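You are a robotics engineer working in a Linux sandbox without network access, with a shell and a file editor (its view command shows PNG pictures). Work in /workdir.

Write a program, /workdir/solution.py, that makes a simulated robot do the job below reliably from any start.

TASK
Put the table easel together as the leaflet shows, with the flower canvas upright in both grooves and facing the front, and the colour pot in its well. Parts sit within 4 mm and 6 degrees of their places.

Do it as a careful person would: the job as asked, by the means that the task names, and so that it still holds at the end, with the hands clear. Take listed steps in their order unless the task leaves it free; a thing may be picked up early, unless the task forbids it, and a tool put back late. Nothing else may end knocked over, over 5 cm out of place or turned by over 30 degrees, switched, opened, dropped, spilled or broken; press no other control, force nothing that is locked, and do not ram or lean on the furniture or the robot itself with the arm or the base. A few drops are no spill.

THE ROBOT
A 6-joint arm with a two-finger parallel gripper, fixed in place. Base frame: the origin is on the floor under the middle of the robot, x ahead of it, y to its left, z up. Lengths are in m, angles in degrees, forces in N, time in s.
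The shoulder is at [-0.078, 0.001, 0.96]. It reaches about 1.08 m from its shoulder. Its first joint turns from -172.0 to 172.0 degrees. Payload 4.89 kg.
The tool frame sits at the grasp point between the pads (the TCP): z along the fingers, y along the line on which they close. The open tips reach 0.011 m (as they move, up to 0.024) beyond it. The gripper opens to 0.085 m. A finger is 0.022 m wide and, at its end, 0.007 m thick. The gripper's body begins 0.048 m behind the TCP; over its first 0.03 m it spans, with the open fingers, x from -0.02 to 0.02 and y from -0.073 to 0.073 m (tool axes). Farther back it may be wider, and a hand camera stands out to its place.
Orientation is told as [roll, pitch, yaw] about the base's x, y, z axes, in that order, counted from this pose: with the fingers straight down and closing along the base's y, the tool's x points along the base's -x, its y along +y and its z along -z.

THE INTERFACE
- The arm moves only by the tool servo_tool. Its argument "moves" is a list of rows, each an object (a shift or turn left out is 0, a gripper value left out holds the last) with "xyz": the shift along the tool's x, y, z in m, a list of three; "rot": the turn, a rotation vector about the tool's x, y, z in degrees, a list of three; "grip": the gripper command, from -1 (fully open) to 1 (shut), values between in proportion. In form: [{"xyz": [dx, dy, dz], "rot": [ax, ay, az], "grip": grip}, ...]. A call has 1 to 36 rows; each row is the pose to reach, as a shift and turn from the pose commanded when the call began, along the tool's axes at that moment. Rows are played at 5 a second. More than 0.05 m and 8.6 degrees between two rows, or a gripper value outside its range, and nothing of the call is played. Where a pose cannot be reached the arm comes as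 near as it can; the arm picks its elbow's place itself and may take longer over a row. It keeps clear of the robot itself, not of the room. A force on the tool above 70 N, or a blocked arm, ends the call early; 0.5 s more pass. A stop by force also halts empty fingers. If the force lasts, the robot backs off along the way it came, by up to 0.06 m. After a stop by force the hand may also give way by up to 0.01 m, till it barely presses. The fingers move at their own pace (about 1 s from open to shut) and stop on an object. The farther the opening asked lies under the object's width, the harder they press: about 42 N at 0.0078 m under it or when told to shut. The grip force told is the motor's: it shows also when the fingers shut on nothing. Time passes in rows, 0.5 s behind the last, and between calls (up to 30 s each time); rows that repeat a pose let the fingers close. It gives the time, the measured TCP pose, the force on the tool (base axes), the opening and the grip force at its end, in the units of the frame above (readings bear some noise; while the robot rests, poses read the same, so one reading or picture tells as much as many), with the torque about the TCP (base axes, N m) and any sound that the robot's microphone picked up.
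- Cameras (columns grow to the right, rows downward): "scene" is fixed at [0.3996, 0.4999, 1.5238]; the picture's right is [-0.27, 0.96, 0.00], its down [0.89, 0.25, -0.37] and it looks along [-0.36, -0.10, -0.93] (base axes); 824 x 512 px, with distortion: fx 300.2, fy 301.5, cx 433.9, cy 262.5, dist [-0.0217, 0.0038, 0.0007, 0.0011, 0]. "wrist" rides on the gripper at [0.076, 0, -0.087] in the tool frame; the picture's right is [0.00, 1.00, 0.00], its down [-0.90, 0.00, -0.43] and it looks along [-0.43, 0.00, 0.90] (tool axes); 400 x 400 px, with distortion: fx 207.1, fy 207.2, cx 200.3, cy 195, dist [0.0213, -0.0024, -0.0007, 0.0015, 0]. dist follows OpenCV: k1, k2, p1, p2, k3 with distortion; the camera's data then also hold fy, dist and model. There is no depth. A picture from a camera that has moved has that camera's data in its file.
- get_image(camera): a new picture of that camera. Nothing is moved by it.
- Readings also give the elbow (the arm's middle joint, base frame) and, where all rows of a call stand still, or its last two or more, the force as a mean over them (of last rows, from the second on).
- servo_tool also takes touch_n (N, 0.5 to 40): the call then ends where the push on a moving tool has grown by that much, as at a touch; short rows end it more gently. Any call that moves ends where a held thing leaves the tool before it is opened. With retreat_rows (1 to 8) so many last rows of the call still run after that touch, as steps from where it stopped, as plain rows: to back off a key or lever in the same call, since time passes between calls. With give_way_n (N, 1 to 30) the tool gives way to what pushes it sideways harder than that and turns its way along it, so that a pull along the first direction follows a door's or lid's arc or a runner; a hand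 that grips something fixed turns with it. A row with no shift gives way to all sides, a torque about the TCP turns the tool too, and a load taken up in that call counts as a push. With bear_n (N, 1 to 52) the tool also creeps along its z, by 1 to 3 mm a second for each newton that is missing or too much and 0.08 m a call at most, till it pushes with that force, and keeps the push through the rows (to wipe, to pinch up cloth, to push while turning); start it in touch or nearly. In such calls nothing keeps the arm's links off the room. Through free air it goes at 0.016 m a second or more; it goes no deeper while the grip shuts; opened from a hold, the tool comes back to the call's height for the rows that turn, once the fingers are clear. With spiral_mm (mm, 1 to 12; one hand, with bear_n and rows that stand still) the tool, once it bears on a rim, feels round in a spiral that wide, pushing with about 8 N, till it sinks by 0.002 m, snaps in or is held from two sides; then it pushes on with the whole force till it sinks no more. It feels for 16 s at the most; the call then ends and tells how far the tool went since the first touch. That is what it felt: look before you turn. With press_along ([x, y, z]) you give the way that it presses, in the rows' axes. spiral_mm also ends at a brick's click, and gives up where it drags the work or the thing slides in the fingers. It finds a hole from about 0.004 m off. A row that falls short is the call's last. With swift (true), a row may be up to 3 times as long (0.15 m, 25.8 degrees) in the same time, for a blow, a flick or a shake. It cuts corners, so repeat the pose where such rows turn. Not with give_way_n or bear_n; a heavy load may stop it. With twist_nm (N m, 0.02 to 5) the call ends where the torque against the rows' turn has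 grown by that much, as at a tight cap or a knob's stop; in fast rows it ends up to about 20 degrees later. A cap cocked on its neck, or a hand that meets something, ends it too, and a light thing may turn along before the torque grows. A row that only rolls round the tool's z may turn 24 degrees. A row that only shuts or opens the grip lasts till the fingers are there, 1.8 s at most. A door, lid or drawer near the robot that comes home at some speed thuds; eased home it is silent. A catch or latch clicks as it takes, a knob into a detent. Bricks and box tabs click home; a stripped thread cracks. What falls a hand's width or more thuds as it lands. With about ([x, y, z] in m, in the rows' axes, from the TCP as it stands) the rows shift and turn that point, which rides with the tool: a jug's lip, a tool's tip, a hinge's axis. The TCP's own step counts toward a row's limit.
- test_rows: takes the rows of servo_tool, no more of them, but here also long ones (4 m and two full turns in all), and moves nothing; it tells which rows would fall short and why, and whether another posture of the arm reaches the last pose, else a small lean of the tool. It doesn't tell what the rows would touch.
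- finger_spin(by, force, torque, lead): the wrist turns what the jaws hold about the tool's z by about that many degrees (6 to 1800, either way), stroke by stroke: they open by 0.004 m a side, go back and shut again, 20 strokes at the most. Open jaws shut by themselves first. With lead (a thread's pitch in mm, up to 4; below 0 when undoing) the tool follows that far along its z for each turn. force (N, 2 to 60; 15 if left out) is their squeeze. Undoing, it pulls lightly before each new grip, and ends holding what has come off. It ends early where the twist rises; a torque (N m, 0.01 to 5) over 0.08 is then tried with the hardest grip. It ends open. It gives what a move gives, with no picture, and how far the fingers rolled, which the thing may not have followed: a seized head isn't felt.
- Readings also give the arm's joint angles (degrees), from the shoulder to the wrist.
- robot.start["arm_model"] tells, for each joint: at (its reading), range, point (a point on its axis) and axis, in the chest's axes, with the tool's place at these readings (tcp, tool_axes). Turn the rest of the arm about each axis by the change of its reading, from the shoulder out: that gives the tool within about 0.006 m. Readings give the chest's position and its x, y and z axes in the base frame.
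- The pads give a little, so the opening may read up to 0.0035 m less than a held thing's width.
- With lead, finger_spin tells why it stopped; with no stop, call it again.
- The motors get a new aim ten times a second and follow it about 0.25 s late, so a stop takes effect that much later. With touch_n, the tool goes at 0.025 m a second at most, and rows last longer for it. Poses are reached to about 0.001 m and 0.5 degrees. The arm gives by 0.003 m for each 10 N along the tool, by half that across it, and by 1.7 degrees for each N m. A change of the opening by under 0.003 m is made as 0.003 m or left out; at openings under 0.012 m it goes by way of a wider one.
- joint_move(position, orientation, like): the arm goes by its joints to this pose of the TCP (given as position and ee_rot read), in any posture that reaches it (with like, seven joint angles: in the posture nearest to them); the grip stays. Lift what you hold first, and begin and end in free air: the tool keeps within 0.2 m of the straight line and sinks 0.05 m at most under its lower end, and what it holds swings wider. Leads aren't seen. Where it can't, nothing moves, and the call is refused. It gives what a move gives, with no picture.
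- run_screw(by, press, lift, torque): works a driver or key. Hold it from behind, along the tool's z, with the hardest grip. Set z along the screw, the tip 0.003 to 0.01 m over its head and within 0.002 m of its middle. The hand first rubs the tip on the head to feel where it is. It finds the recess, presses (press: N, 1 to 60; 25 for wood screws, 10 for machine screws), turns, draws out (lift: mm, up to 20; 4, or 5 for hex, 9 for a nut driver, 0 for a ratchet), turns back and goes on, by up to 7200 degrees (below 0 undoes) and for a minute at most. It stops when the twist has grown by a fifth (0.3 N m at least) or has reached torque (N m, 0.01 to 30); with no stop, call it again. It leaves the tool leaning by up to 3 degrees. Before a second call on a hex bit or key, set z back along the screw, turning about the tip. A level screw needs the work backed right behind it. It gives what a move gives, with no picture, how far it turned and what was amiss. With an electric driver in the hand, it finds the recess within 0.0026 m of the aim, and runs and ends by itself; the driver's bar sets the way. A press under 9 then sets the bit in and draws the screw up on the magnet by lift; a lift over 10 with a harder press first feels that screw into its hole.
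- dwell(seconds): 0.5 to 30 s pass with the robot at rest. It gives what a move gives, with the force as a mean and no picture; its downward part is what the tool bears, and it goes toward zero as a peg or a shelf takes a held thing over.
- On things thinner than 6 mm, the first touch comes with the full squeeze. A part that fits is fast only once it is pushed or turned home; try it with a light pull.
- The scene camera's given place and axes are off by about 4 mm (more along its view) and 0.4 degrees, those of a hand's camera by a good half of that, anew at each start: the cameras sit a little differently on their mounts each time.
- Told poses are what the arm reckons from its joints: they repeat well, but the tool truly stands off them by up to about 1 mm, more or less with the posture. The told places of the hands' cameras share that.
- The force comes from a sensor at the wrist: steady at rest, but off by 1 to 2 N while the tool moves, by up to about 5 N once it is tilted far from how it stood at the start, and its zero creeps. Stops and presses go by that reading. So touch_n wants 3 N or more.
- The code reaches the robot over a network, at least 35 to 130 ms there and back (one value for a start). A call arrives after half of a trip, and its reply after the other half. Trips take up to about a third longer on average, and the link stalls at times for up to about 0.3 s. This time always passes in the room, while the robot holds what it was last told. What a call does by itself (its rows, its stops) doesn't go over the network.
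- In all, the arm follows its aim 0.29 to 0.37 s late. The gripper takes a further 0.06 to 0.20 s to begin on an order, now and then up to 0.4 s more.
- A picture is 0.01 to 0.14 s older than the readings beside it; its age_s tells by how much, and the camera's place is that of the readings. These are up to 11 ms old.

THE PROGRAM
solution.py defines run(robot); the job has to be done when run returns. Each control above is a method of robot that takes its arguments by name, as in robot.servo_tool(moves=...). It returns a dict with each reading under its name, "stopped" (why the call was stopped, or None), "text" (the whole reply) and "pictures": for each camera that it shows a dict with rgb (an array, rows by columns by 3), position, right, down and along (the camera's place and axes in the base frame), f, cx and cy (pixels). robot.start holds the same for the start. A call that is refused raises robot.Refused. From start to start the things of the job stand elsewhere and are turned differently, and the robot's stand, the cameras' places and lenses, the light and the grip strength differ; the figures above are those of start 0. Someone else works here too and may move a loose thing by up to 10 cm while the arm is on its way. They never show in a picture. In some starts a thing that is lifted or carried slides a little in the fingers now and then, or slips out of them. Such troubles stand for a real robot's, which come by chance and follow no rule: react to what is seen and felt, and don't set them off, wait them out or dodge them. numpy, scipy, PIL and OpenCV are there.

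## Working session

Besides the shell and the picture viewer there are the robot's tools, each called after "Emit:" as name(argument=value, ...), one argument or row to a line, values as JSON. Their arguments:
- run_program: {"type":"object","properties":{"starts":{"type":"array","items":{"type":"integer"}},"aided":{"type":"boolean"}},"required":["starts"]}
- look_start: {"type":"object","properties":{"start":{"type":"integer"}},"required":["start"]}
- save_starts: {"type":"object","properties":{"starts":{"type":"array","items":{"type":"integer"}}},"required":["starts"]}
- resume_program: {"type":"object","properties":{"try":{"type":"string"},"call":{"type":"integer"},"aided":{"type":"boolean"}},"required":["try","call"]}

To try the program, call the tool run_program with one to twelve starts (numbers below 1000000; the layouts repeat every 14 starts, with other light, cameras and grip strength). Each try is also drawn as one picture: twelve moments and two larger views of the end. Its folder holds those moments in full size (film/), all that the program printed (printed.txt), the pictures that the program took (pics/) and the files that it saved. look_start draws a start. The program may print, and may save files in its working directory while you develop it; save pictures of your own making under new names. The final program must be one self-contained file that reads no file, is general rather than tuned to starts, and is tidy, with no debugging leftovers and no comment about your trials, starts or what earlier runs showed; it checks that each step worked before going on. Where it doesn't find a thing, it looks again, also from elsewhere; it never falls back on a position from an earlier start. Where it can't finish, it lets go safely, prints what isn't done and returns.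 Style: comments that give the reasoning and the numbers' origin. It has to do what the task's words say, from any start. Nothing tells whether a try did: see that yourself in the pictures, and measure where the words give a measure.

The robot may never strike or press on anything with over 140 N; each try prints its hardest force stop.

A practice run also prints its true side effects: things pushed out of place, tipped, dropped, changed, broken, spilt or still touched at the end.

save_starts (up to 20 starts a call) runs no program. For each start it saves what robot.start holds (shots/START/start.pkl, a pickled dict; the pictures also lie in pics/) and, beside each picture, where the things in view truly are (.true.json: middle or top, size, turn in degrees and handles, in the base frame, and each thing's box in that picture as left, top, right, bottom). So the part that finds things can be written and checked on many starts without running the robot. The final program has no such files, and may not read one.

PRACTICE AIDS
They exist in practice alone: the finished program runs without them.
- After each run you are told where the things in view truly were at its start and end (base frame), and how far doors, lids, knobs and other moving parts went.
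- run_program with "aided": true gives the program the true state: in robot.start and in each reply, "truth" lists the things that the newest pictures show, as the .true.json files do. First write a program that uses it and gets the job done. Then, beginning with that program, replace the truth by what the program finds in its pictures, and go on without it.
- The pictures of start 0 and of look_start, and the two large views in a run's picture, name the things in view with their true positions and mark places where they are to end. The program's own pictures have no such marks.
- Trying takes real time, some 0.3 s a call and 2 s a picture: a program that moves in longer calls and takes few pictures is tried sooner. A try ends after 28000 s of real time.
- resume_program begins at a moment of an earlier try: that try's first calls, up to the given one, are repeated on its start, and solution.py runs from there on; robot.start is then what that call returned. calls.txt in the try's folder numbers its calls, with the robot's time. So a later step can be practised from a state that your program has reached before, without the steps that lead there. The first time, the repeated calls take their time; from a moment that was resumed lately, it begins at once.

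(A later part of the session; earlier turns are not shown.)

View /workdir/tmp/a.png

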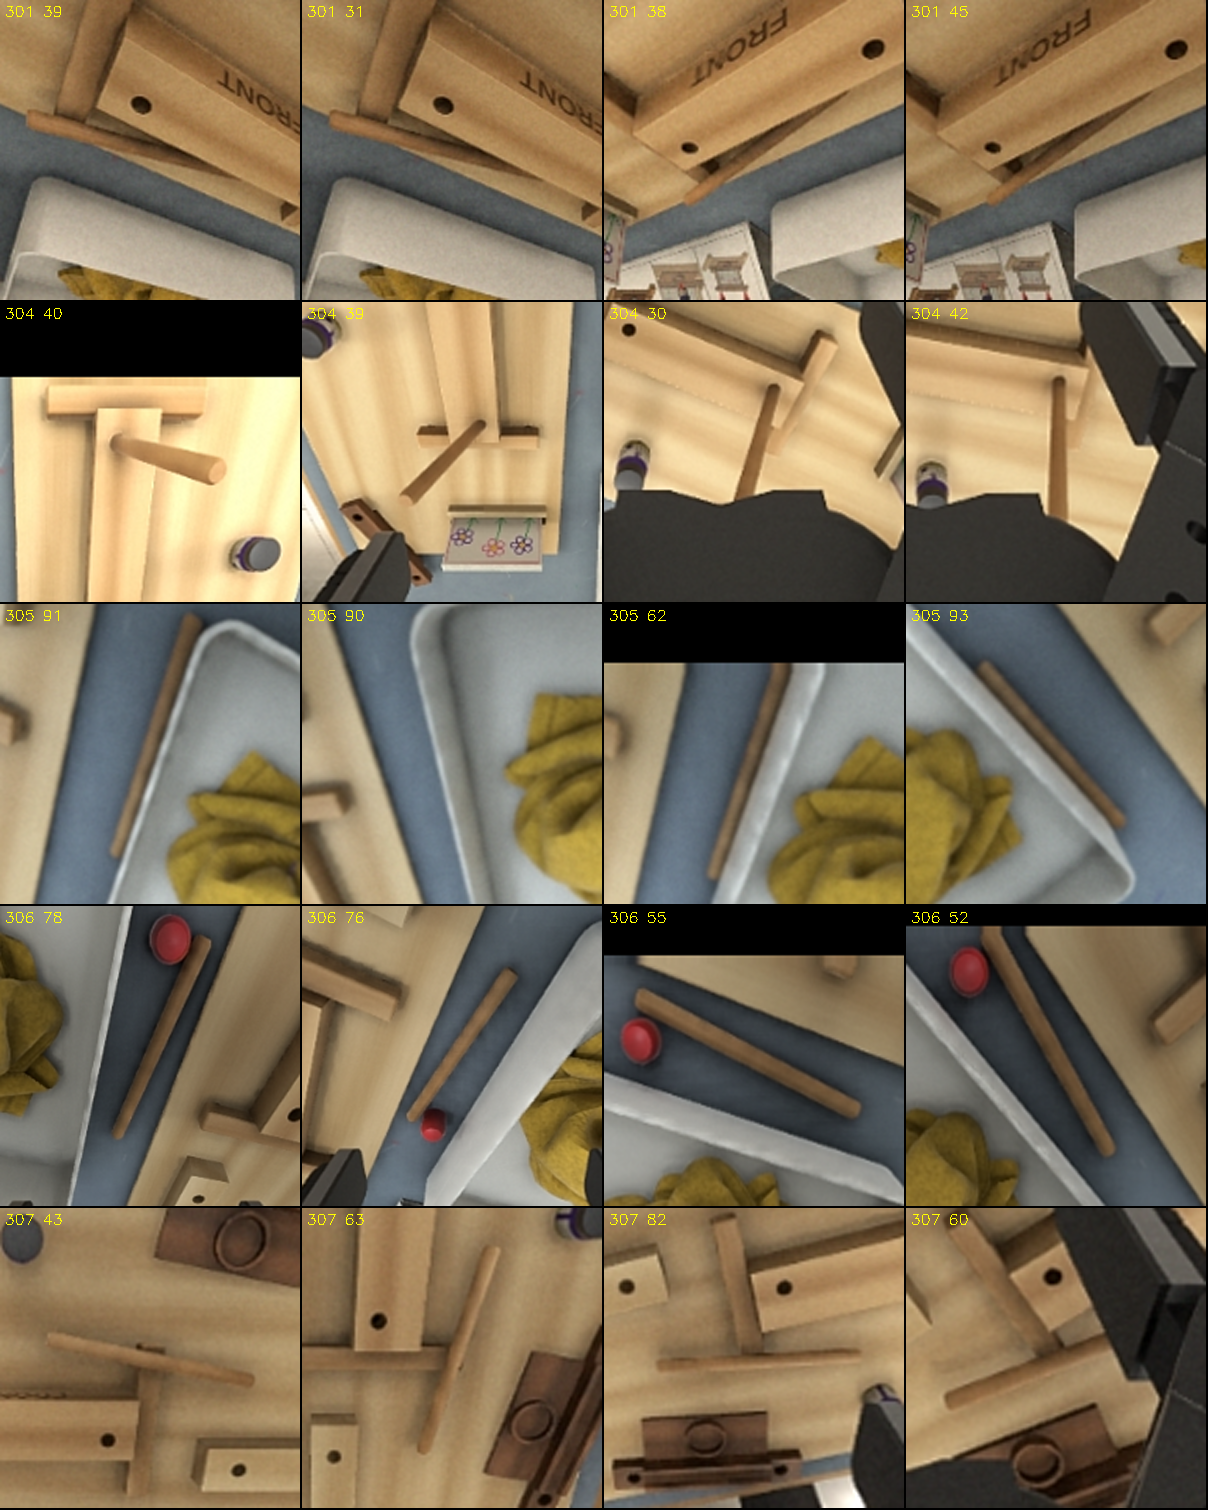

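```bash
cd /workdir && cat src/a_geometry.py src/b_models.py src/e_arm.py
```

```text
"""Puts the table easel together in the leaflet's order: posts, ledge, canvas, clamp bar, knobs, colour pot.

Every part has a solid model. Colour tells roughly where a part is; fitting the model's edges to
pictures from the hand camera tells its pose to about half a millimetre. The same models keep the
hand clear of things. Each part is measured just before it is taken, watched while it is carried,
lowered into its seat by feel, and measured again on the easel before the next one is fetched.
A part that has been moved or has fallen is searched for and taken anew.

Lengths are in m unless a place says mm, angles in degrees, forces in N.
"""
import collections
import contextlib
import dataclasses
import functools
import itertools

import cv2
import numpy as np
from scipy import ndimage
from scipy.spatial.transform import Rotation

MM = 0.001
X, Y, Z = np.eye(3)


class Trouble(Exception):
    """A step did not work out; the caller may look again and retry."""


# ----------------------------------------------------------------------------
# Rigid frames, as 4 x 4 matrices
# ----------------------------------------------------------------------------

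def frame(origin=(0, 0, 0), axes=np.eye(3)):
    pose = np.eye(4)
    pose[:3, :3], pose[:3, 3] = axes, origin
    return pose


def shift(x=0.0, y=0.0, z=0.0):
    return frame((x, y, z))


def turn(axis, degrees):
    return frame(axes=Rotation.from_rotvec(np.radians(degrees) * np.asarray(axis, float)).as_matrix())


def twist(six):
    """A shift (m) and a rotation vector (rad) as a frame."""
    return frame(six[:3], Rotation.from_rotvec(six[3:]).as_matrix())


def untwist(pose):
    return np.r_[pose[:3, 3], Rotation.from_matrix(pose[:3, :3]).as_rotvec()]


def inverse(pose):
    return frame(-pose[:3, :3].T @ pose[:3, 3], pose[:3, :3].T)


def apply(pose, points):
    return np.asarray(points) @ pose[:3, :3].T + pose[:3, 3]


def unit(vectors):
    return vectors / np.maximum(np.linalg.norm(vectors, axis=-1, keepdims=True), 1e-12)


def heading(pose):
    """The direction of the frame's x axis seen from above, in degrees."""
    return np.degrees(np.arctan2(pose[1, 0], pose[0, 0]))


def angle(a, b):
    return np.degrees(np.arccos(np.clip(unit(a) @ unit(b), -1, 1)))


def apart(a, b):
    return np.linalg.norm(a[:3, 3] - b[:3, 3])


def line(a, b, step):
    """Evenly spaced frames from just after a up to b."""
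    count, change = max(1, int(np.ceil(apart(a, b) / step))), untwist(inverse(a) @ b)
    return [a @ twist(change * k / count) for k in range(1, count + 1)]


def upended(pose, direction):
    """The frame swung the short way, about its origin, till its z points along direction."""
    swing = Rotation.align_vectors([direction], [pose[:3, 2]])[0]
    return frame(pose[:3, 3], swing.as_matrix() @ pose[:3, :3])


# ----------------------------------------------------------------------------
# Solid models, which serve both to find things in pictures and to keep clear of them
# ----------------------------------------------------------------------------

class Shape:
    """A union of simple solids, given in mm.

    boxes:  (x0, x1, y0, y1, z0, z1)
    lathes: (x, y, outline), convex bodies turned about z; outline lists (radius, z) upward
    rims:   (x, y, z, radius), the mouths of holes
    """

    def __init__(self, boxes=(), lathes=(), rims=(), spacing=3.0):
        self.boxes = np.array(boxes, float).reshape(-1, 3, 2) * MM
        self.lathes = [(np.array([x, y, 0.0]) * MM, np.array(outline, float) * MM) for x, y, outline in lathes]
        self.rims = np.array(rims, float).reshape(-1, 4) * MM
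        self.spacing = spacing * MM
        self.sharp = self._sharp_edges()
        self.hulls = [np.array(list(itertools.product(*box))) for box in self.boxes]
        self.hulls += [np.vstack([self._ring(centre + z * Z, r, 16)[0] for r, z in outline])
                       for centre, outline in self.lathes]
        self.corners = np.vstack(self.hulls)
        self.middle = (self.corners.min(0) + self.corners.max(0)) / 2
        self.radius = np.linalg.norm(self.corners - self.middle, axis=1).max()

    def skin(self):
        """Points all over the surface, 7 mm apart at most."""
        def marks(low, high):
            return np.linspace(low, high, int(np.ceil((high - low) / (7 * MM))) + 1)

        found = []
        for box in self.boxes:
            grid = np.stack(np.meshgrid(*(marks(*span) for span in box)), -1).reshape(-1, 3)
            found.append(grid[np.isclose(grid[:, :, None], box).any((1, 2))])
        for centre, outline in self.lathes:
            radius = outline[:, 0].max()
            found += [self._ring(centre + z * Z, radius, max(12, int(radius / MM)))[0]
                      for z in marks(outline[0, 1], outline[-1, 1])]
        points = np.vstack(found)
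        return points[self.distance(points) > -0.1 * MM]

    def core(self):
        """Points well inside the shape: wherever they are seen from, the picture has the shape's colour."""
        points = np.random.default_rng(0).uniform(self.corners.min(0), self.corners.max(0), (4000, 3))
        return points[self.distance(points) < -2 * MM][:200]

    def resting(self, up):
        """The pose in which the shape stands on the origin with this axis of its own upward."""
        pose = frame(axes=Rotation.align_vectors([Z], [up])[0].as_matrix())
        return shift(*-apply(pose, self.middle)[:2], -apply(pose, self.corners)[:, 2].min()) @ pose

    def _ring(self, centre, radius, count=None):
        count = count or max(24, int(2 * np.pi * radius / self.spacing))
        phi = np.arange(count) * 2 * np.pi / count
        outward = np.c_[np.cos(phi), np.sin(phi), 0 * phi]
        return centre + radius * outward, np.cross(Z, outward)

    def _sharp_edges(self):
        """Points and tangents along the rims and along those box edges that are no flat seams."""
        found = [np.zeros((2, 0, 3))] + [self._ring(rim[:3], rim[3]) for rim in self.rims]
        for box, k in itertools.product(self.boxes, range(3)):
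            i, j = (k + 1) % 3, (k + 2) % 3
            count = max(1, round((box[k, 1] - box[k, 0]) / self.spacing))
            for a, b in itertools.product(box[i], box[j]):
                points = np.zeros((count, 3))
                points[:, i], points[:, j] = a, b
                points[:, k] = box[k, 0] + (np.arange(count) + 0.5) / count * (box[k, 1] - box[k, 0])
                # At a true edge one or three of the four quadrants round it are solid.
                solid = sum(self.distance(points + 0.1 * MM * (u * np.eye(3)[i] + v * np.eye(3)[j])) < 0
                            for u in (-1, 1) for v in (-1, 1))
                points = points[solid % 2 == 1]
                found.append((points, np.tile(np.eye(3)[k], (len(points), 1))))
        return [np.vstack(column) for column in zip(*found)]

    def _turned_edges(self, centre, outline, eye):
        """Where a lathe turns away from the eye, and its sharp circles that face the eye."""
        profile = np.vstack([[0, outline[0, 1]], outline, [0, outline[-1, 1]]])
        normals = unit(np.diff(profile, axis=0) @ [[0, -1], [1, 0]])
        eye = eye - centre
        for k, (r, z) in enumerate(outline):
            points, tangents = self._ring(z * Z, r)
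            radial = np.cross(tangents, Z) @ eye - r
            below, above = (n[0] * radial + n[1] * (eye[2] - z) > 0 for n in normals[k:k + 2])
            keep = below | above if normals[k] @ normals[k + 1] < 0.6 else below ^ above
            yield centre + points[keep], tangents[keep]
        for (r0, z0), (r1, z1), n in zip(outline, outline[1:], normals[1:]):
            cosine = (r0 - n[1] * (eye[2] - z0) / max(n[0], 1e-6)) / max(np.hypot(*eye[:2]), 1e-6)
            if abs(cosine) < 1:
                for phi in np.arctan2(eye[1], eye[0]) + np.arccos(cosine) * np.array([-1, 1]):
                    outward = np.array([np.cos(phi), np.sin(phi), 0])
                    start, run = r0 * outward + z0 * Z, (r1 - r0) * outward + (z1 - z0) * Z
                    count = max(1, round(np.linalg.norm(run) / self.spacing))
                    yield (centre + start + np.outer((np.arange(count) + 0.5) / count, run),
                           np.tile(unit(run), (count, 1)))

    def edges(self, eye):
        """Points and tangents of the edges that show from the eye (all in the shape's frame)."""
        points, tangents = self.sharp
        facing = self.distance(points + 0.5 * MM * unit(eye - points)) > -0.01 * MM
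        found = [(points[facing], tangents[facing])]
        for centre, outline in self.lathes:
            found += self._turned_edges(centre, outline, eye)
        points, tangents = (np.vstack(column) for column in zip(*found))
        seen = ~self.hides(points, eye, boxes_only=True)
        return points[seen], tangents[seen]

    def hides(self, points, eye, margin=-0.05 * MM, boxes_only=False):
        """Which of the points lie behind this shape, grown by the margin, as seen from the eye."""
        def blocks(box, points):
            rays = eye - points + 1e-12
            a, b = (box[:, 0] - margin - points) / rays, (box[:, 1] + margin - points) / rays
            enter, leave = np.minimum(a, b).max(1), np.maximum(a, b).min(1)
            return (enter < leave) & (leave > 0) & (enter < 1)

        hidden = blocks(np.c_[self.corners.min(0), self.corners.max(0)], points)
        hulls, doubtful = self.hulls[:len(self.boxes) if boxes_only else None], points[hidden]
        hidden[hidden] = np.any([blocks(np.c_[hull.min(0), hull.max(0)], doubtful) for hull in hulls], axis=0)
        return hidden

    def distance(self, points):
        """From each point to the shape, negative inside; lathes count as their enclosing cylinders."""
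        nearest = np.full(points.shape[:-1], np.inf)
        gaps = [np.maximum(box[:, 0] - points, points - box[:, 1]) for box in self.boxes]
        for centre, outline in self.lathes:
            radial = np.linalg.norm((points - centre)[..., :2], axis=-1) - outline[:, 0].max()
            axial = np.maximum(outline[0, 1] - points[..., 2], points[..., 2] - outline[-1, 1])
            gaps.append(np.stack([radial, axial], -1))
        for gap in gaps:
            nearest = np.minimum(nearest, np.linalg.norm(np.maximum(gap, 0), axis=-1) + np.minimum(gap.max(-1), 0))
        return nearest


# ----------------------------------------------------------------------------
# The kit. Sizes were measured with the hand camera. Each part has its origin at its
# underside; x runs to the right as seen from the easel's front, y to the back, z up.
# ----------------------------------------------------------------------------

def slab(half_width, y0, y1, z0, z1):
    return (-half_width, half_width, y0, y1, z0, z1)


def hole_pair(z, radius):
    return [(side * 72, 0, z, radius) for side in (-1, 1)]


PITCH = 72 * MM        # from the easel's middle to either post
POST_LENGTH = 170 * MM
SOCKET_DEPTH = 30 * MM
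END_FOR_END = shift(z=POST_LENGTH) @ turn(X, 180)  # a post serves either way up
KNOB_HEIGHT = 27 * MM  # to the touch
WELL = np.array([0, -40.5, 5]) * MM  # the well's floor, on the ledge

BOARD = Shape([slab(330, -150, 150, -9, 0)], spacing=8)  # its origin is on its top face
POST_STAND = Shape([slab(63, -20, 20, 0, 30)])
CANVAS_STAND = Shape([slab(65, 7, 14, 0, 13), slab(65, -14, -7, 0, 13)])
FOOT = Shape([slab(95, -33.7, 18, 4, 36), (95, 114.3, -74.3, 59.3, 0, 22), (-114.3, -95, -74.3, 59.3, 0, 22)],
             rims=hole_pair(36, 6.2))
POST = Shape(lathes=[(0, 0, [(4.8, 0), (5.9, 1.5), (5.9, 168.5), (4.8, 170)])], spacing=2)
LEDGE = Shape([slab(92, -14, 14, 0, 14), slab(62, 7, 14, 14, 20), slab(62, -14, -7, 14, 20), slab(60, -62, -14, 0, 5)],
              lathes=[(0, -40.5, [(20, 5.1), (20, 12.5)])],
              rims=hole_pair(0, 6.8) + hole_pair(14, 6.8) + [(0, -40.5, 12.5, 16.6)])
CANVAS = Shape([slab(60, -6, 6, 0, 90)])
BAR = Shape([slab(92, -14, 14, 6, 20), slab(62, 7, 14, 0, 6), slab(62, -14, -7, 0, 6)],
            rims=hole_pair(6, 6.8) + hole_pair(20, 6.8))
KNOB = Shape(lathes=[(0, 0, [(11.7, 0), (11.7, 20), (8.9, 26.3)])], rims=[(0, 0, 0, 7)], spacing=2)
POT = Shape(lathes=[(0, 0, [(15.6, 0), (15.6, 23.3)]), (0, 0, [(14.4, 29), (14.4, 39)])], spacing=2)

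# The table round the board, and space to keep out of behind it: the tub, the leaning leaflet, the wall.
TABLE = Shape([slab(900, -190, 500, -60, -9)], spacing=500)
BACKGROUND = Shape([(-217, 117, 213, 480, -9, 80), (125, 600, 170, 480, -9, 60), (125, 600, 192, 480, 60, 150),
                    (125, 600, 224, 480, 150, 280), slab(900, 480, 600, -9, 900)], spacing=500)

# The two stands are part of the work board. The foot is loose; its usual place only tells where to look first.
FOOT_ON_BOARD = shift(0, 0.060)
POST_STAND_ON_BOARD = shift(-0.225, 0.090)
CANVAS_STAND_ON_BOARD = shift(0.240, 0.065) @ turn(Z, -90)
USUAL_BOARD_HEIGHT = 0.749  # a 0.74 m table and the 9 mm board; the true height is measured


def fingertip(gap):
    """How far the tips reach past the TCP: they swing on an arc, 11 mm when open, 24 mm near shut."""
    return (24.6 - 0.0025 * (gap / MM - 12) ** 2) * MM


@functools.cache
def _hand(gap):
    inner, tip = gap / 2, fingertip(gap * MM) / MM
    side = [(-11, 11, inner, inner + 7.5, tip - 14, tip),
            (-11, 11, inner, inner + 13, tip - 38, tip - 14),
            (-20, 20, inner + 2, inner + 26, tip - 58, tip - 38),
            (-20, 20, inner * 0.7, 62 + gap * 0.14, -85, tip - 58)]
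    fingers = side + [(x0, x1, -y1, -y0, z0, z1) for x0, x1, y0, y1, z0, z1 in side]
    palm = [(-20, 20, -35, 35, -85, -52)]
    body = [(0, 0, [(38, -200), (38, -78)])]
    rear = [(-55, -33, -18, 18, -125, -85), (38, 70, -5, 5, -125, -100), (62, 100, -15, 15, -118, -80)]
    return Shape(fingers + palm, spacing=50), Shape(fingers + palm + rear, body, spacing=50)


def hand(gap):
    """The hand in the tool frame at this opening: the part that the camera sees, and all of it."""
    return _hand(round(gap / MM))


# ----------------------------------------------------------------------------
# The arm
# ----------------------------------------------------------------------------

DOWN = frame(axes=np.diag([-1.0, 1.0, -1.0]))  # the tool's axes at roll, pitch and yaw 0
FULL_OPENING = 85 * MM
ROWS_PER_CALL = 36


def lean(tool):
    """By how many degrees the fingers point away from straight down."""
    return angle(tool[:3, 2], -Z)


def swing_and_yaw(tool):
    """A tool's axes as a turn about the vertical (degrees), followed by a lean (rotation vector)."""
    plumb = upended(tool, -Z)
    return untwist(tool @ inverse(plumb))[3:], heading(plumb @ DOWN)


def between(a, b, step, step_degrees, yaw_change=None):
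    """Evenly spaced tool poses from just after a up to b."""
    (swing_a, yaw_a), (swing_b, yaw_b) = swing_and_yaw(a), swing_and_yaw(b)
    yaw = (yaw_b - yaw_a + 180) % 360 - 180
    if yaw_change is not None:
        yaw += 360 * round((yaw_change - yaw) / 360)
    turned = abs(yaw) + np.degrees(np.linalg.norm(swing_b - swing_a))
    count = max(1, int(np.ceil(max(apart(a, b) / step, turned / step_degrees) - 1e-6)))
    return [twist(np.r_[a[:3, 3] + t * (b - a)[:3, 3], swing_a + t * (swing_b - swing_a)])
            @ turn(Z, yaw_a + t * yaw) @ DOWN for t in np.arange(1, count + 1) / count]


Posture = collections.namedtuple("Posture", "base elbow roll links")


class Arm:
    """The robot's controls in terms of absolute tool poses."""

    def __init__(self, robot):
        self.robot = robot
        self._read(robot.start)
        self.aim = self.tool
        self.told_mount = inverse(self.tool) @ camera_frame(robot.start["pictures"]["wrist"])
        self.mount = self.told_mount
        # The link lengths, from the joints' axes. The list's third entry is no real joint.
        model = robot.start["arm_model"]
        point, axis = np.array(model["point"]), np.array(model["axis"])
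        self.limits = np.array(model["range"], float)
        self.shoulder = point[0] + robot.start["chest position"]
        self.upper, self.fore = (np.linalg.norm(np.cross(axis[1], point[b] - point[a])) for a, b in ((1, 3), (3, 4)))
        self.sideways = abs(axis[1] @ (point[5] - point[0]))
        self.wrist = abs(axis[5] @ (point[6] - point[5]))
        self.hand_length = abs(axis[6] @ (model["tcp"] - point[5]))

    def _read(self, reply):
        axes = Rotation.from_euler("xyz", reply["ee_rot"], degrees=True).as_matrix()
        self.tool = frame(reply["position"], axes) @ DOWN
        self.gap = reply["finger_gap"]

    def posture(self, tool):
        """The joints (degrees) with the elbow up and points along the wrist, or None if out of reach."""
        pointing = tool[:3, 2]
        wrist = tool[:3, 3] - self.hand_length * pointing
        out = wrist - self.shoulder
        if np.hypot(*out[:2]) < 2 * self.sideways:
            return None
        base = np.arctan2(out[1], out[0]) - np.arcsin(self.sideways / np.hypot(*out[:2]))
        ahead = np.array([np.cos(base), np.sin(base), 0])
        left = np.cross(Z, ahead)
        dip = np.arctan2(-pointing[2], pointing @ ahead)
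        across = np.sin(dip) * ahead + np.cos(dip) * Z
        inner = wrist - self.wrist * across
        far, high = (inner - self.shoulder) @ ahead, (inner - self.shoulder)[2]
        cosine = (far ** 2 + high ** 2 - self.upper ** 2 - self.fore ** 2) / (2 * self.upper * self.fore)
        elbow = np.arccos(np.clip(cosine, -1, 1))
        upper = np.arctan2(far, high) - np.arctan2(self.fore * np.sin(elbow), self.upper + self.fore * np.cos(elbow))
        roll = np.arctan2(np.cross(-across, tool[:3, 0]) @ pointing, -across @ tool[:3, 0])
        joints = np.degrees([base, upper, 0, elbow, upper + elbow + np.pi / 2 - dip, np.arccos(pointing @ left), roll])
        # Some degrees are kept in hand at each limit, and more where the arm would lose a freedom.
        spare = np.array([5, 5, -1, 12, 5, 20, 4])
        if (joints < self.limits[:, 0] + spare).any() or (joints > self.limits[:, 1] - spare).any() or joints[5] < 25:
            return None
        if joints[1] < -12:  # leaning further back, the arm meets its own stand
            return None
        forearm = inner - self.sideways * left
        back = np.sin(upper + elbow) * ahead + np.cos(upper + elbow) * Z
        links = [wrist, wrist + 0.05 * pointing, inner, forearm] + [forearm - d * back for d in (0.07, 0.14, 0.21)]
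        return Posture(joints[0], joints[3], joints[6], np.array(links))

    def _servo(self, moves, **options):
        try:
            reply = self.robot.servo_tool(moves=moves, **options)
        except self.robot.Refused as refusal:
            raise Trouble(f"the robot refused a move ({refusal})") from refusal
        self._read(reply)
        return reply

    def play(self, poses, **options):
        """Goes through the poses, a row each. Returns why the robot stopped early, or None."""
        for first in range(0, len(poses), ROWS_PER_CALL):
            batch = poses[first:first + ROWS_PER_CALL]
            steps = [untwist(inverse(self.aim) @ pose) for pose in batch]
            reply = self._servo([{"xyz": s[:3].tolist(), "rot": np.degrees(s[3:]).tolist()} for s in steps], **options)
            self._track_aim([self.aim] + batch, reply)
            if reply["stopped"]:
                return reply["stopped"]
            if apart(self.tool, batch[-1]) > 8 * MM:
                return "the arm fell short"
        return None

    def _track_aim(self, poses, reply):
        """Rows count from the commanded pose. Keeping track of it spares each move the last one's error."""
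        if "on the row's line" in reply["text"]:
            passed = [pose for a, b in zip(poses, poses[1:]) for pose in between(a, b, 0.2 * MM, 1)]
            self.aim = min(passed, key=lambda pose: apart(pose, self.tool))
        elif reply["stopped"] or "now the measured" in reply["text"]:
            self.aim = self.tool
        else:
            error = untwist(inverse(poses[-1]) @ self.tool)
            astray = np.linalg.norm(error[:3]) > 4 * MM or np.linalg.norm(error[3:]) > np.radians(2)
            self.aim = poses[-1] @ twist(error * (1 if astray else 0.1))

    def glide(self, target, step=20 * MM):
        """A straight move; the last row is repeated so that the arm has settled when it ends."""
        return self.play(between(self.aim, target, step, 6) + [target])

    def creep(self, target, touch, step=4 * MM):
        """A slow straight move that ends at a touch of that many newtons."""
        return self.play(between(self.aim, target, step, 1.5), touch_n=touch)

    def grip(self, opening):
        self._servo([{"grip": float(np.clip(1 - 2 * opening / FULL_OPENING, -1, 1))}])

    def shoot(self):
        picture = self.robot.get_image(camera="wrist")["pictures"]["wrist"]
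        # The camera's axes are told more finely than the tool's angles.
        tool = frame(self.tool[:3, 3], (camera_frame(picture) @ inverse(self.told_mount))[:3, :3])
        return Shot(picture, tool @ self.mount, tool, self.gap)

    def scene(self):
        picture = self.robot.get_image(camera="scene")["pictures"]["scene"]
        return Shot(picture, camera_frame(picture))
```

```bash
cd /workdir && cat src/f_parts.py src/g_room.py
```

```text
# ----------------------------------------------------------------------------
# The loose parts: how each is held and where it goes
# ----------------------------------------------------------------------------

# By how much the fingers may open beyond a part's width, the best first.
SPARE_TO_TAKE = (26 * MM, 12 * MM)
SPARE_TO_PUT = (14 * MM, 8 * MM)
SPARE_IN_CORNER = (12 * MM, 8 * MM)
LEANS = range(-45, 46, 15)

# tool: the tool's pose in the part's frame; graze: how much deeper the tips go, though they may then touch the floor;
# rough: the pads meet the part at any angle, and may turn it as they shut
Grasp = collections.namedtuple("Grasp", "cost tool width skew graze rough", defaults=(0, 0, False))


def pinches(width, spots, tilts, depths, flips=(0,), skews=(0,), asides=(0,), closing=np.eye(4), cost=0):
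    """Grasps from the part's top that close along its y axis, unless `closing` turns them.

    The hand tilts about the closing line. Its tips reach a depth past a spot, and lie aside of it (all in mm).
    A skewed hand leans across the closing line too: it reaches farther, but holds the part by its edges.
    The first of each list of choices is the best one.
    """
    grasps = []
    for (i, spot), (j, depth), (k, flip), tilt, skew, aside in itertools.product(
            enumerate(spots), enumerate(depths), enumerate(flips), tilts, skews, asides):
        # The pads, 22 mm wide, have to reach 3 mm past a round part's axis, or they squeeze the part out.
        if depth * abs(np.sin(np.radians(tilt))) + (11 - abs(aside)) * abs(np.cos(np.radians(tilt))) > 2.9:
            tool = (frame(np.array(spot) * MM) @ closing @ turn(X, skew) @ turn(Y, tilt) @ turn(Z, flip)
                    @ DOWN @ shift(aside * MM, 0, depth * MM - fingertip(width * MM)))
            worse = 0.7 * ((i + 1) // 2) + 0.8 * j + 0.3 * k + abs(skew) / 5 + abs(aside) / 7
            grasps.append(Grasp(cost + worse, tool, width * MM, skew))
    return grasps


@dataclasses.dataclass(eq=False)
class Part:
    name: str
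    shape: Shape
    material: str
    rests: list       # which of its axes may point up while it lies loose, in the order of their use for mounting it
    spins: int        # how many turns about its z look alike; 24 stands for a round part
    grasps: list
    seat: np.ndarray  # its place on the finished easel, in the foot's frame
    entry: float      # how far above the seat it first meets its holes, groove or well
    side: int = 0     # -1 or 1 for the left or the right post and its knob
    pose: np.ndarray = None  # as last seen; None while it is lost or in the hand
    seated: bool = False
    upset: bool = False      # it may have fallen, and may then lie any way
    tried: list = dataclasses.field(default_factory=list)  # the tool poses in which the hand has gone for it

    def __post_init__(self):
        self.grasps = list(filter(self.fits_hand, self.grasps))

    def fits_hand(self, grasp):
        """Whether the grasp leaves room for the rest of the part, with the fingers open and nearly shut on it."""
        skin = apply(inverse(grasp.tool), self.shape.skin)
        return all(hand(min(grasp.width + spare, FULL_OPENING))[1].distance(skin).min() > 0.5 * MM
                   for spare in SPARE_TO_TAKE + (3 * MM,) * (not grasp.skew))

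    @property
    def round(self):
        return self.spins > 2

    def symmetries(self):
        """The turns that leave the part as it was."""
        spins = [turn(Z, 360 * k / self.spins) for k in range(self.spins)]
        return spins + [END_FOR_END @ spin for spin in spins if self.shape is POST]

    @property
    def coloured(self):
        """Points that show the material's colour. Of the pot only the lid does; its label is white."""
        core = self.shape.core
        return core[core[:, 2] > 24 * MM] if self.shape is POT else core

    def rank(self, pose):
        """Which of its rests the part is in at this pose; one past the last if it leans."""
        up = pose[2, :3]
        up = np.array([np.hypot(*up[:2]), 0, up[2]]) if self.round else up
        return next((k for k, rest in enumerate(self.rests) if angle(up, rest) < 10), len(self.rests))


def make_kit():
    """The loose parts in the leaflet's order."""
    any_tilt, skews = range(-165, 181, 15), (0, 12, -12, 18, -18, 26, -26)
    # For a part that has toppled: from its underside, or from any side with the fingers on its top and its underside.
    both, inverted, all_round, flatwise = (0, 180), (135, 180, -135), range(-135, 181, 45), turn(X, 90)

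    def post(name, side):
        tilts = [tilt for tilt in range(-120, 121, 15) if tilt not in (30, 45)]  # at these the camera sees it end-on
        grasps = pinches(12, [(0, 0, 148)], tilts, (16, 8, 3, -2, -5))
        return Part(name, POST, "beech", [X], 24, grasps, shift(side * PITCH, 0, 6 * MM), 30 * MM, side)

    def knob(name, side):
        grasps = pinches(24, [(0, 0, 10)], any_tilt, (7.5, 6, 4, 1), asides=(0, 5, -5))
        return Part(name, KNOB, "red", [Z, X, -Z], 24, grasps, shift(side * PITCH, 0, 162 * MM), 14 * MM, side)

    def along(height):
        return [(x, 0, height) for x in (0, 18, -18, 36, -36, 50, -50)]

    # Spanned from its tray's edge to its back, the ledge hangs level. By its well it is held off its centre of mass.
    # By its rails or its ends it can only be moved about the board, as the camera would come down on a post.
    ends = [(77, 0, 7), (-77, 0, 7)]
    # The tray's edge is 5 mm high, and a pad climbs over it unless it gets well over 3 mm of that.
    grasps = ([grasp._replace(graze=2 * MM) for grasp in pinches(76, [(0, -24, 8)], [0], [6], both)]
              + pinches(76, [(0, -24, 0)], inverted, (11, 7), both)
              + pinches(40, [(0, -40.5, 9)], [0], [3], both, closing=turn(Z, -90), cost=12)
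              + pinches(28, along(14)[3:], LEANS, (6, 3, 0), both, skews, cost=3)
              + pinches(28, ends, all_round, (5, -3), both, cost=9)
              + pinches(14, ends, all_round, (6, 0, -6), both, closing=flatwise, cost=9))
    ledge = Part("ledge", LEDGE, "walnut", [Z, X, -X, -Z, -Y], 1, grasps, shift(z=36 * MM), 140 * MM)
    canvas = Part("canvas", CANVAS, "canvas", [Z], 1, pinches(12, along(74), LEANS, (14, 6), both),
                  shift(z=50 * MM), 6 * MM)
    grasps = (pinches(28, along(12), LEANS, (9, 6, 3), skews=skews) + pinches(28, along(6), inverted, (6, 3))
              + pinches(20, along(10), all_round, (6, 3), both, closing=flatwise))
    bar = Part("clamp bar", BAR, "walnut", [Z, X, -X, -Z, Y, -Y], 2, grasps, shift(z=134 * MM), 36 * MM)
    pot = Part("colour pot", POT, "pot", [Z, X, -Z], 24, pinches(31, [(0, 0, 20)], any_tilt, (6, 4, 1)),
               ledge.seat @ frame(WELL), 7.5 * MM)
    return [post("right post", 1), post("left post", -1), ledge, canvas, bar,
            knob("right knob", 1), knob("left knob", -1), pot]


# ----------------------------------------------------------------------------
# What stands where, and how the hand gets round it
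# ----------------------------------------------------------------------------

TRAVEL_MARGIN = 18 * MM  # kept free round the hand and its load on the way, as the arm rounds corners
FLOOR_MARGIN = 1.5 * MM  # fingertips may come this near to the board or the table
LINK_RADIUS = 55 * MM    # the wrist's housings and the forearm


class Room:
    def __init__(self, arm):
        self.arm = arm
        self.board = None
        self.fixtures = {}  # shape: pose
        self.foot = Part("foot", FOOT, "beech", [Z], 1, [], np.eye(4), 0)
        self.parts = make_kit()
        self.load = None  # what the hand carries: (shape, pose in the tool frame)

    def set_board(self, board):
        self.board = board
        self.fixtures = {POST_STAND: board @ POST_STAND_ON_BOARD, CANVAS_STAND: board @ CANVAS_STAND_ON_BOARD}

    def part(self, shape, side=0):
        return next(part for part in self.parts if part.shape is shape and part.side == side)

    def place(self, part):
        """Where the part belongs on the finished easel."""
        return self.foot.pose @ part.seat

    def move_easel(self, pose):
        """Puts the foot at this pose, with all that sits on it."""
        move = pose @ inverse(self.foot.pose)
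        for part in [self.foot] + [part for part in self.parts if part.seated]:
            part.pose = move @ part.pose

    def post_top(self, side):
        return apply(self.part(POST, side).pose, POST_LENGTH * Z)

    def correction(self, part, pose):
        """The least move that takes the part from this pose to its place."""
        place, step = self.place(part), 1e-3 if part.round else 360 / part.spins
        return place @ turn(Z, step * round(heading(inverse(place) @ pose) / step)) @ inverse(pose)

    def misfit(self, part):
        """How far a part is off its place, as a share of the 4 mm and 6 degrees that the task allows."""
        move, middle = self.correction(part, part.pose), apply(part.pose, part.shape.middle)
        turned = np.degrees(np.linalg.norm(untwist(move)[3:]))
        return max(np.linalg.norm(apply(move, middle) - middle) / (4 * MM), turned / 6)

    def entered(self, part, pose):
        """Whether the part would be in its seat or on the way in at this pose."""
        move, middle = self.correction(part, pose), apply(pose, part.shape.middle)
        way = apply(move, middle) - middle
        return (np.hypot(*way[:2]) < 8 * MM and -way[2] < part.entry - 1 * MM
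                and np.linalg.norm(untwist(move)[3:]) < np.radians(15))

    @contextlib.contextmanager
    def built_up_to(self, part):
        """The room as it will be when this part's turn has come."""
        earlier = {other: other.pose for other in self.parts[:self.parts.index(part)] if not other.seated}
        for other in earlier:
            other.pose = self.place(other)
        try:
            yield
        finally:
            for other, pose in earlier.items():
                other.pose = pose

    def things(self, *without):
        """The fixtures and the parts whose places are known, as (shape, pose)."""
        parts = [part for part in [self.foot] + self.parts if part.pose is not None and part not in without]
        return [(BACKGROUND, self.board), *self.fixtures.items()] + [(part.shape, part.pose) for part in parts]

    def over_table(self, points):
        """Which points lie over the stretch of the table on which a part may be."""
        local = apply(inverse(self.board), points) * [1, 1, 0] + 30 * MM * Z  # what is above the tub is out too
        return (BACKGROUND.distance(local) > -10 * MM) & (local[..., 1] > TABLE.boxes[0, 1, 0])

    def floor_gap(self, points):
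        local = apply(inverse(self.board), points)
        return np.minimum(BOARD.distance(local), TABLE.distance(local)).min()

    def gap(self, points, *without):
        """The least distance from the points to anything but the floor, up to 0.1 m."""
        least = 0.1
        for shape, pose in self.things(*without):
            local = apply(inverse(pose), points)
            local = local[((local - shape.middle) ** 2).sum(1) < (shape.radius + max(least, 0)) ** 2]
            if len(local):
                least = min(least, shape.distance(local).min())
        return least

    def in_sight(self, eye, points, *without):
        """The share of the points that nothing hides from the eye."""
        hidden = [shape.hides(apply(inverse(pose), points), apply(inverse(pose), eye), -0.7 * MM)
                  for shape, pose in self.things(*without)]
        return 1 - np.any(hidden, axis=0).mean()

    def reachable(self, tool):
        """The posture for this tool pose, if there is one that keeps the wrist off everything."""
        posture = self.arm.posture(tool)
        if posture is None or min(self.gap(posture.links), self.floor_gap(posture.links)) < LINK_RADIUS + 10 * MM:
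            return None
        return posture

    def body(self, tool, opening=None):
        """Points all over the hand and its load."""
        points = hand(opening or self.arm.gap)[1].skin
        if self.load is not None:
            points = np.vstack([points, apply(self.load[1], self.load[0].skin)])
        return apply(tool, points)

    def clearance(self, tool, opening=None):
        points = self.body(tool, opening)
        return min(self.gap(points), self.floor_gap(points))

    def raised(self, tool, height):
        """The tool lifted to the height, and drawn in toward the shoulder as far as the reach demands."""
        if height <= tool[2, 3]:
            return tool
        inward = unit((self.arm.shoulder - tool[:3, 3]) * [1, 1, 0])
        for pull in np.arange(0, 0.16, 0.01):
            lifted = frame((height - tool[2, 3]) * Z + pull * inward) @ tool
            if self.arm.posture(lifted):
                return lifted
        return shift(z=height - tool[2, 3]) @ tool

    def route(self, start, end, lowest=None, tight=1 * MM):
        """Rows from start to end over the lowest arch that is free, or None.

        The straight way down to the end needs only the tight margin, as does the way up from the start.
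        """
        postures = [self.arm.posture(start), self.arm.posture(end)]
        # The wrist can't roll right round, which decides the way that the hand turns.
        yaw_change = None if None in postures else np.diff([p.base - p.roll for p in postures])[0]
        near_start = min(1 * MM, self.clearance(start) - 1 * MM)
        step = 30 * MM if self.load else 45 * MM
        lowest = lowest or min(start[2, 3], end[2, 3])
        for height in np.arange(lowest, self.board[2, 3] + 0.48, 0.02):
            up, over = self.raised(start, height), self.raised(end, height)
            middle = between(up, over, step, 7.5, yaw_change)
            short = apart(start, end) < 40 * MM and len(middle) < 4
            margin = min([TRAVEL_MARGIN] + [self.clearance(tool) for tool in (start, end) if short])
            legs = [(middle, margin - 2 * MM)]
            legs = [(between(start, up, step, 7.5), near_start)] * (up is not start) + legs
            legs += [(between(over, end, step, 7.5), tight)] * (over is not end)
            # An arm that starts in an awkward posture is allowed the rows that lead out of it.
            postured = itertools.dropwhile(lambda tool: not (postures[0] or self.arm.posture(tool)),
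                                           (tool for rows, _ in legs for tool in rows))
            if all(map(self.reachable, postured)) and all(self.clearance(tool) >= margin
                                                          for rows, margin in legs for tool in rows):
                # A repeated row at each corner lets the lagging arm catch up.
                return [tool for rows, _ in legs for tool in rows + rows[-1:]]
        return None

    def travel(self, tool, **options):
        # On longer ways the load passes over a thing as tall as the pot, should someone have put one there.
        here = self.arm.aim
        sag = here[2, 3] - self.body(here)[:, 2].min()
        lowest = max(min(here[2, 3], tool[2, 3]), self.board[2, 3] + 50 * MM + sag)
        rows = self.route(here, tool, lowest if apart(here, tool) > 60 * MM else None)
        if rows is None:
            raise Trouble("found no free way for the hand")
        stopped = self.arm.play(rows, **options)
        if stopped:
            raise Trouble(stopped)

    def viewpoints(self, target, distance, yaw, slant):
        """Free tool poses that show the target just beyond the fingertips, those most like the wish first.

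        The yaw is the bearing of the view.
        """
        # The part of the picture that the fingers leave free lies 13 degrees off the tool's axis.
        spot = self.arm.mount[:3, 3] + turn(Y, -13)[:3, 2] * distance
        changes = itertools.product(range(-180, 180, 15), (-15, 0, 15, 30, 45), (0, 0.05, 0.1))
        for swing, tilt, back in sorted(changes, key=lambda c: abs(c[0]) / 3 + abs(c[1] - slant) + 400 * c[2]):
            tool = frame(target) @ turn(Z, yaw + swing) @ turn(Y, -tilt) @ DOWN @ frame(-spot - back * Z)
            if self.reachable(tool) and self.clearance(tool, FULL_OPENING) > TRAVEL_MARGIN + 10 * MM:
                yield tool
```

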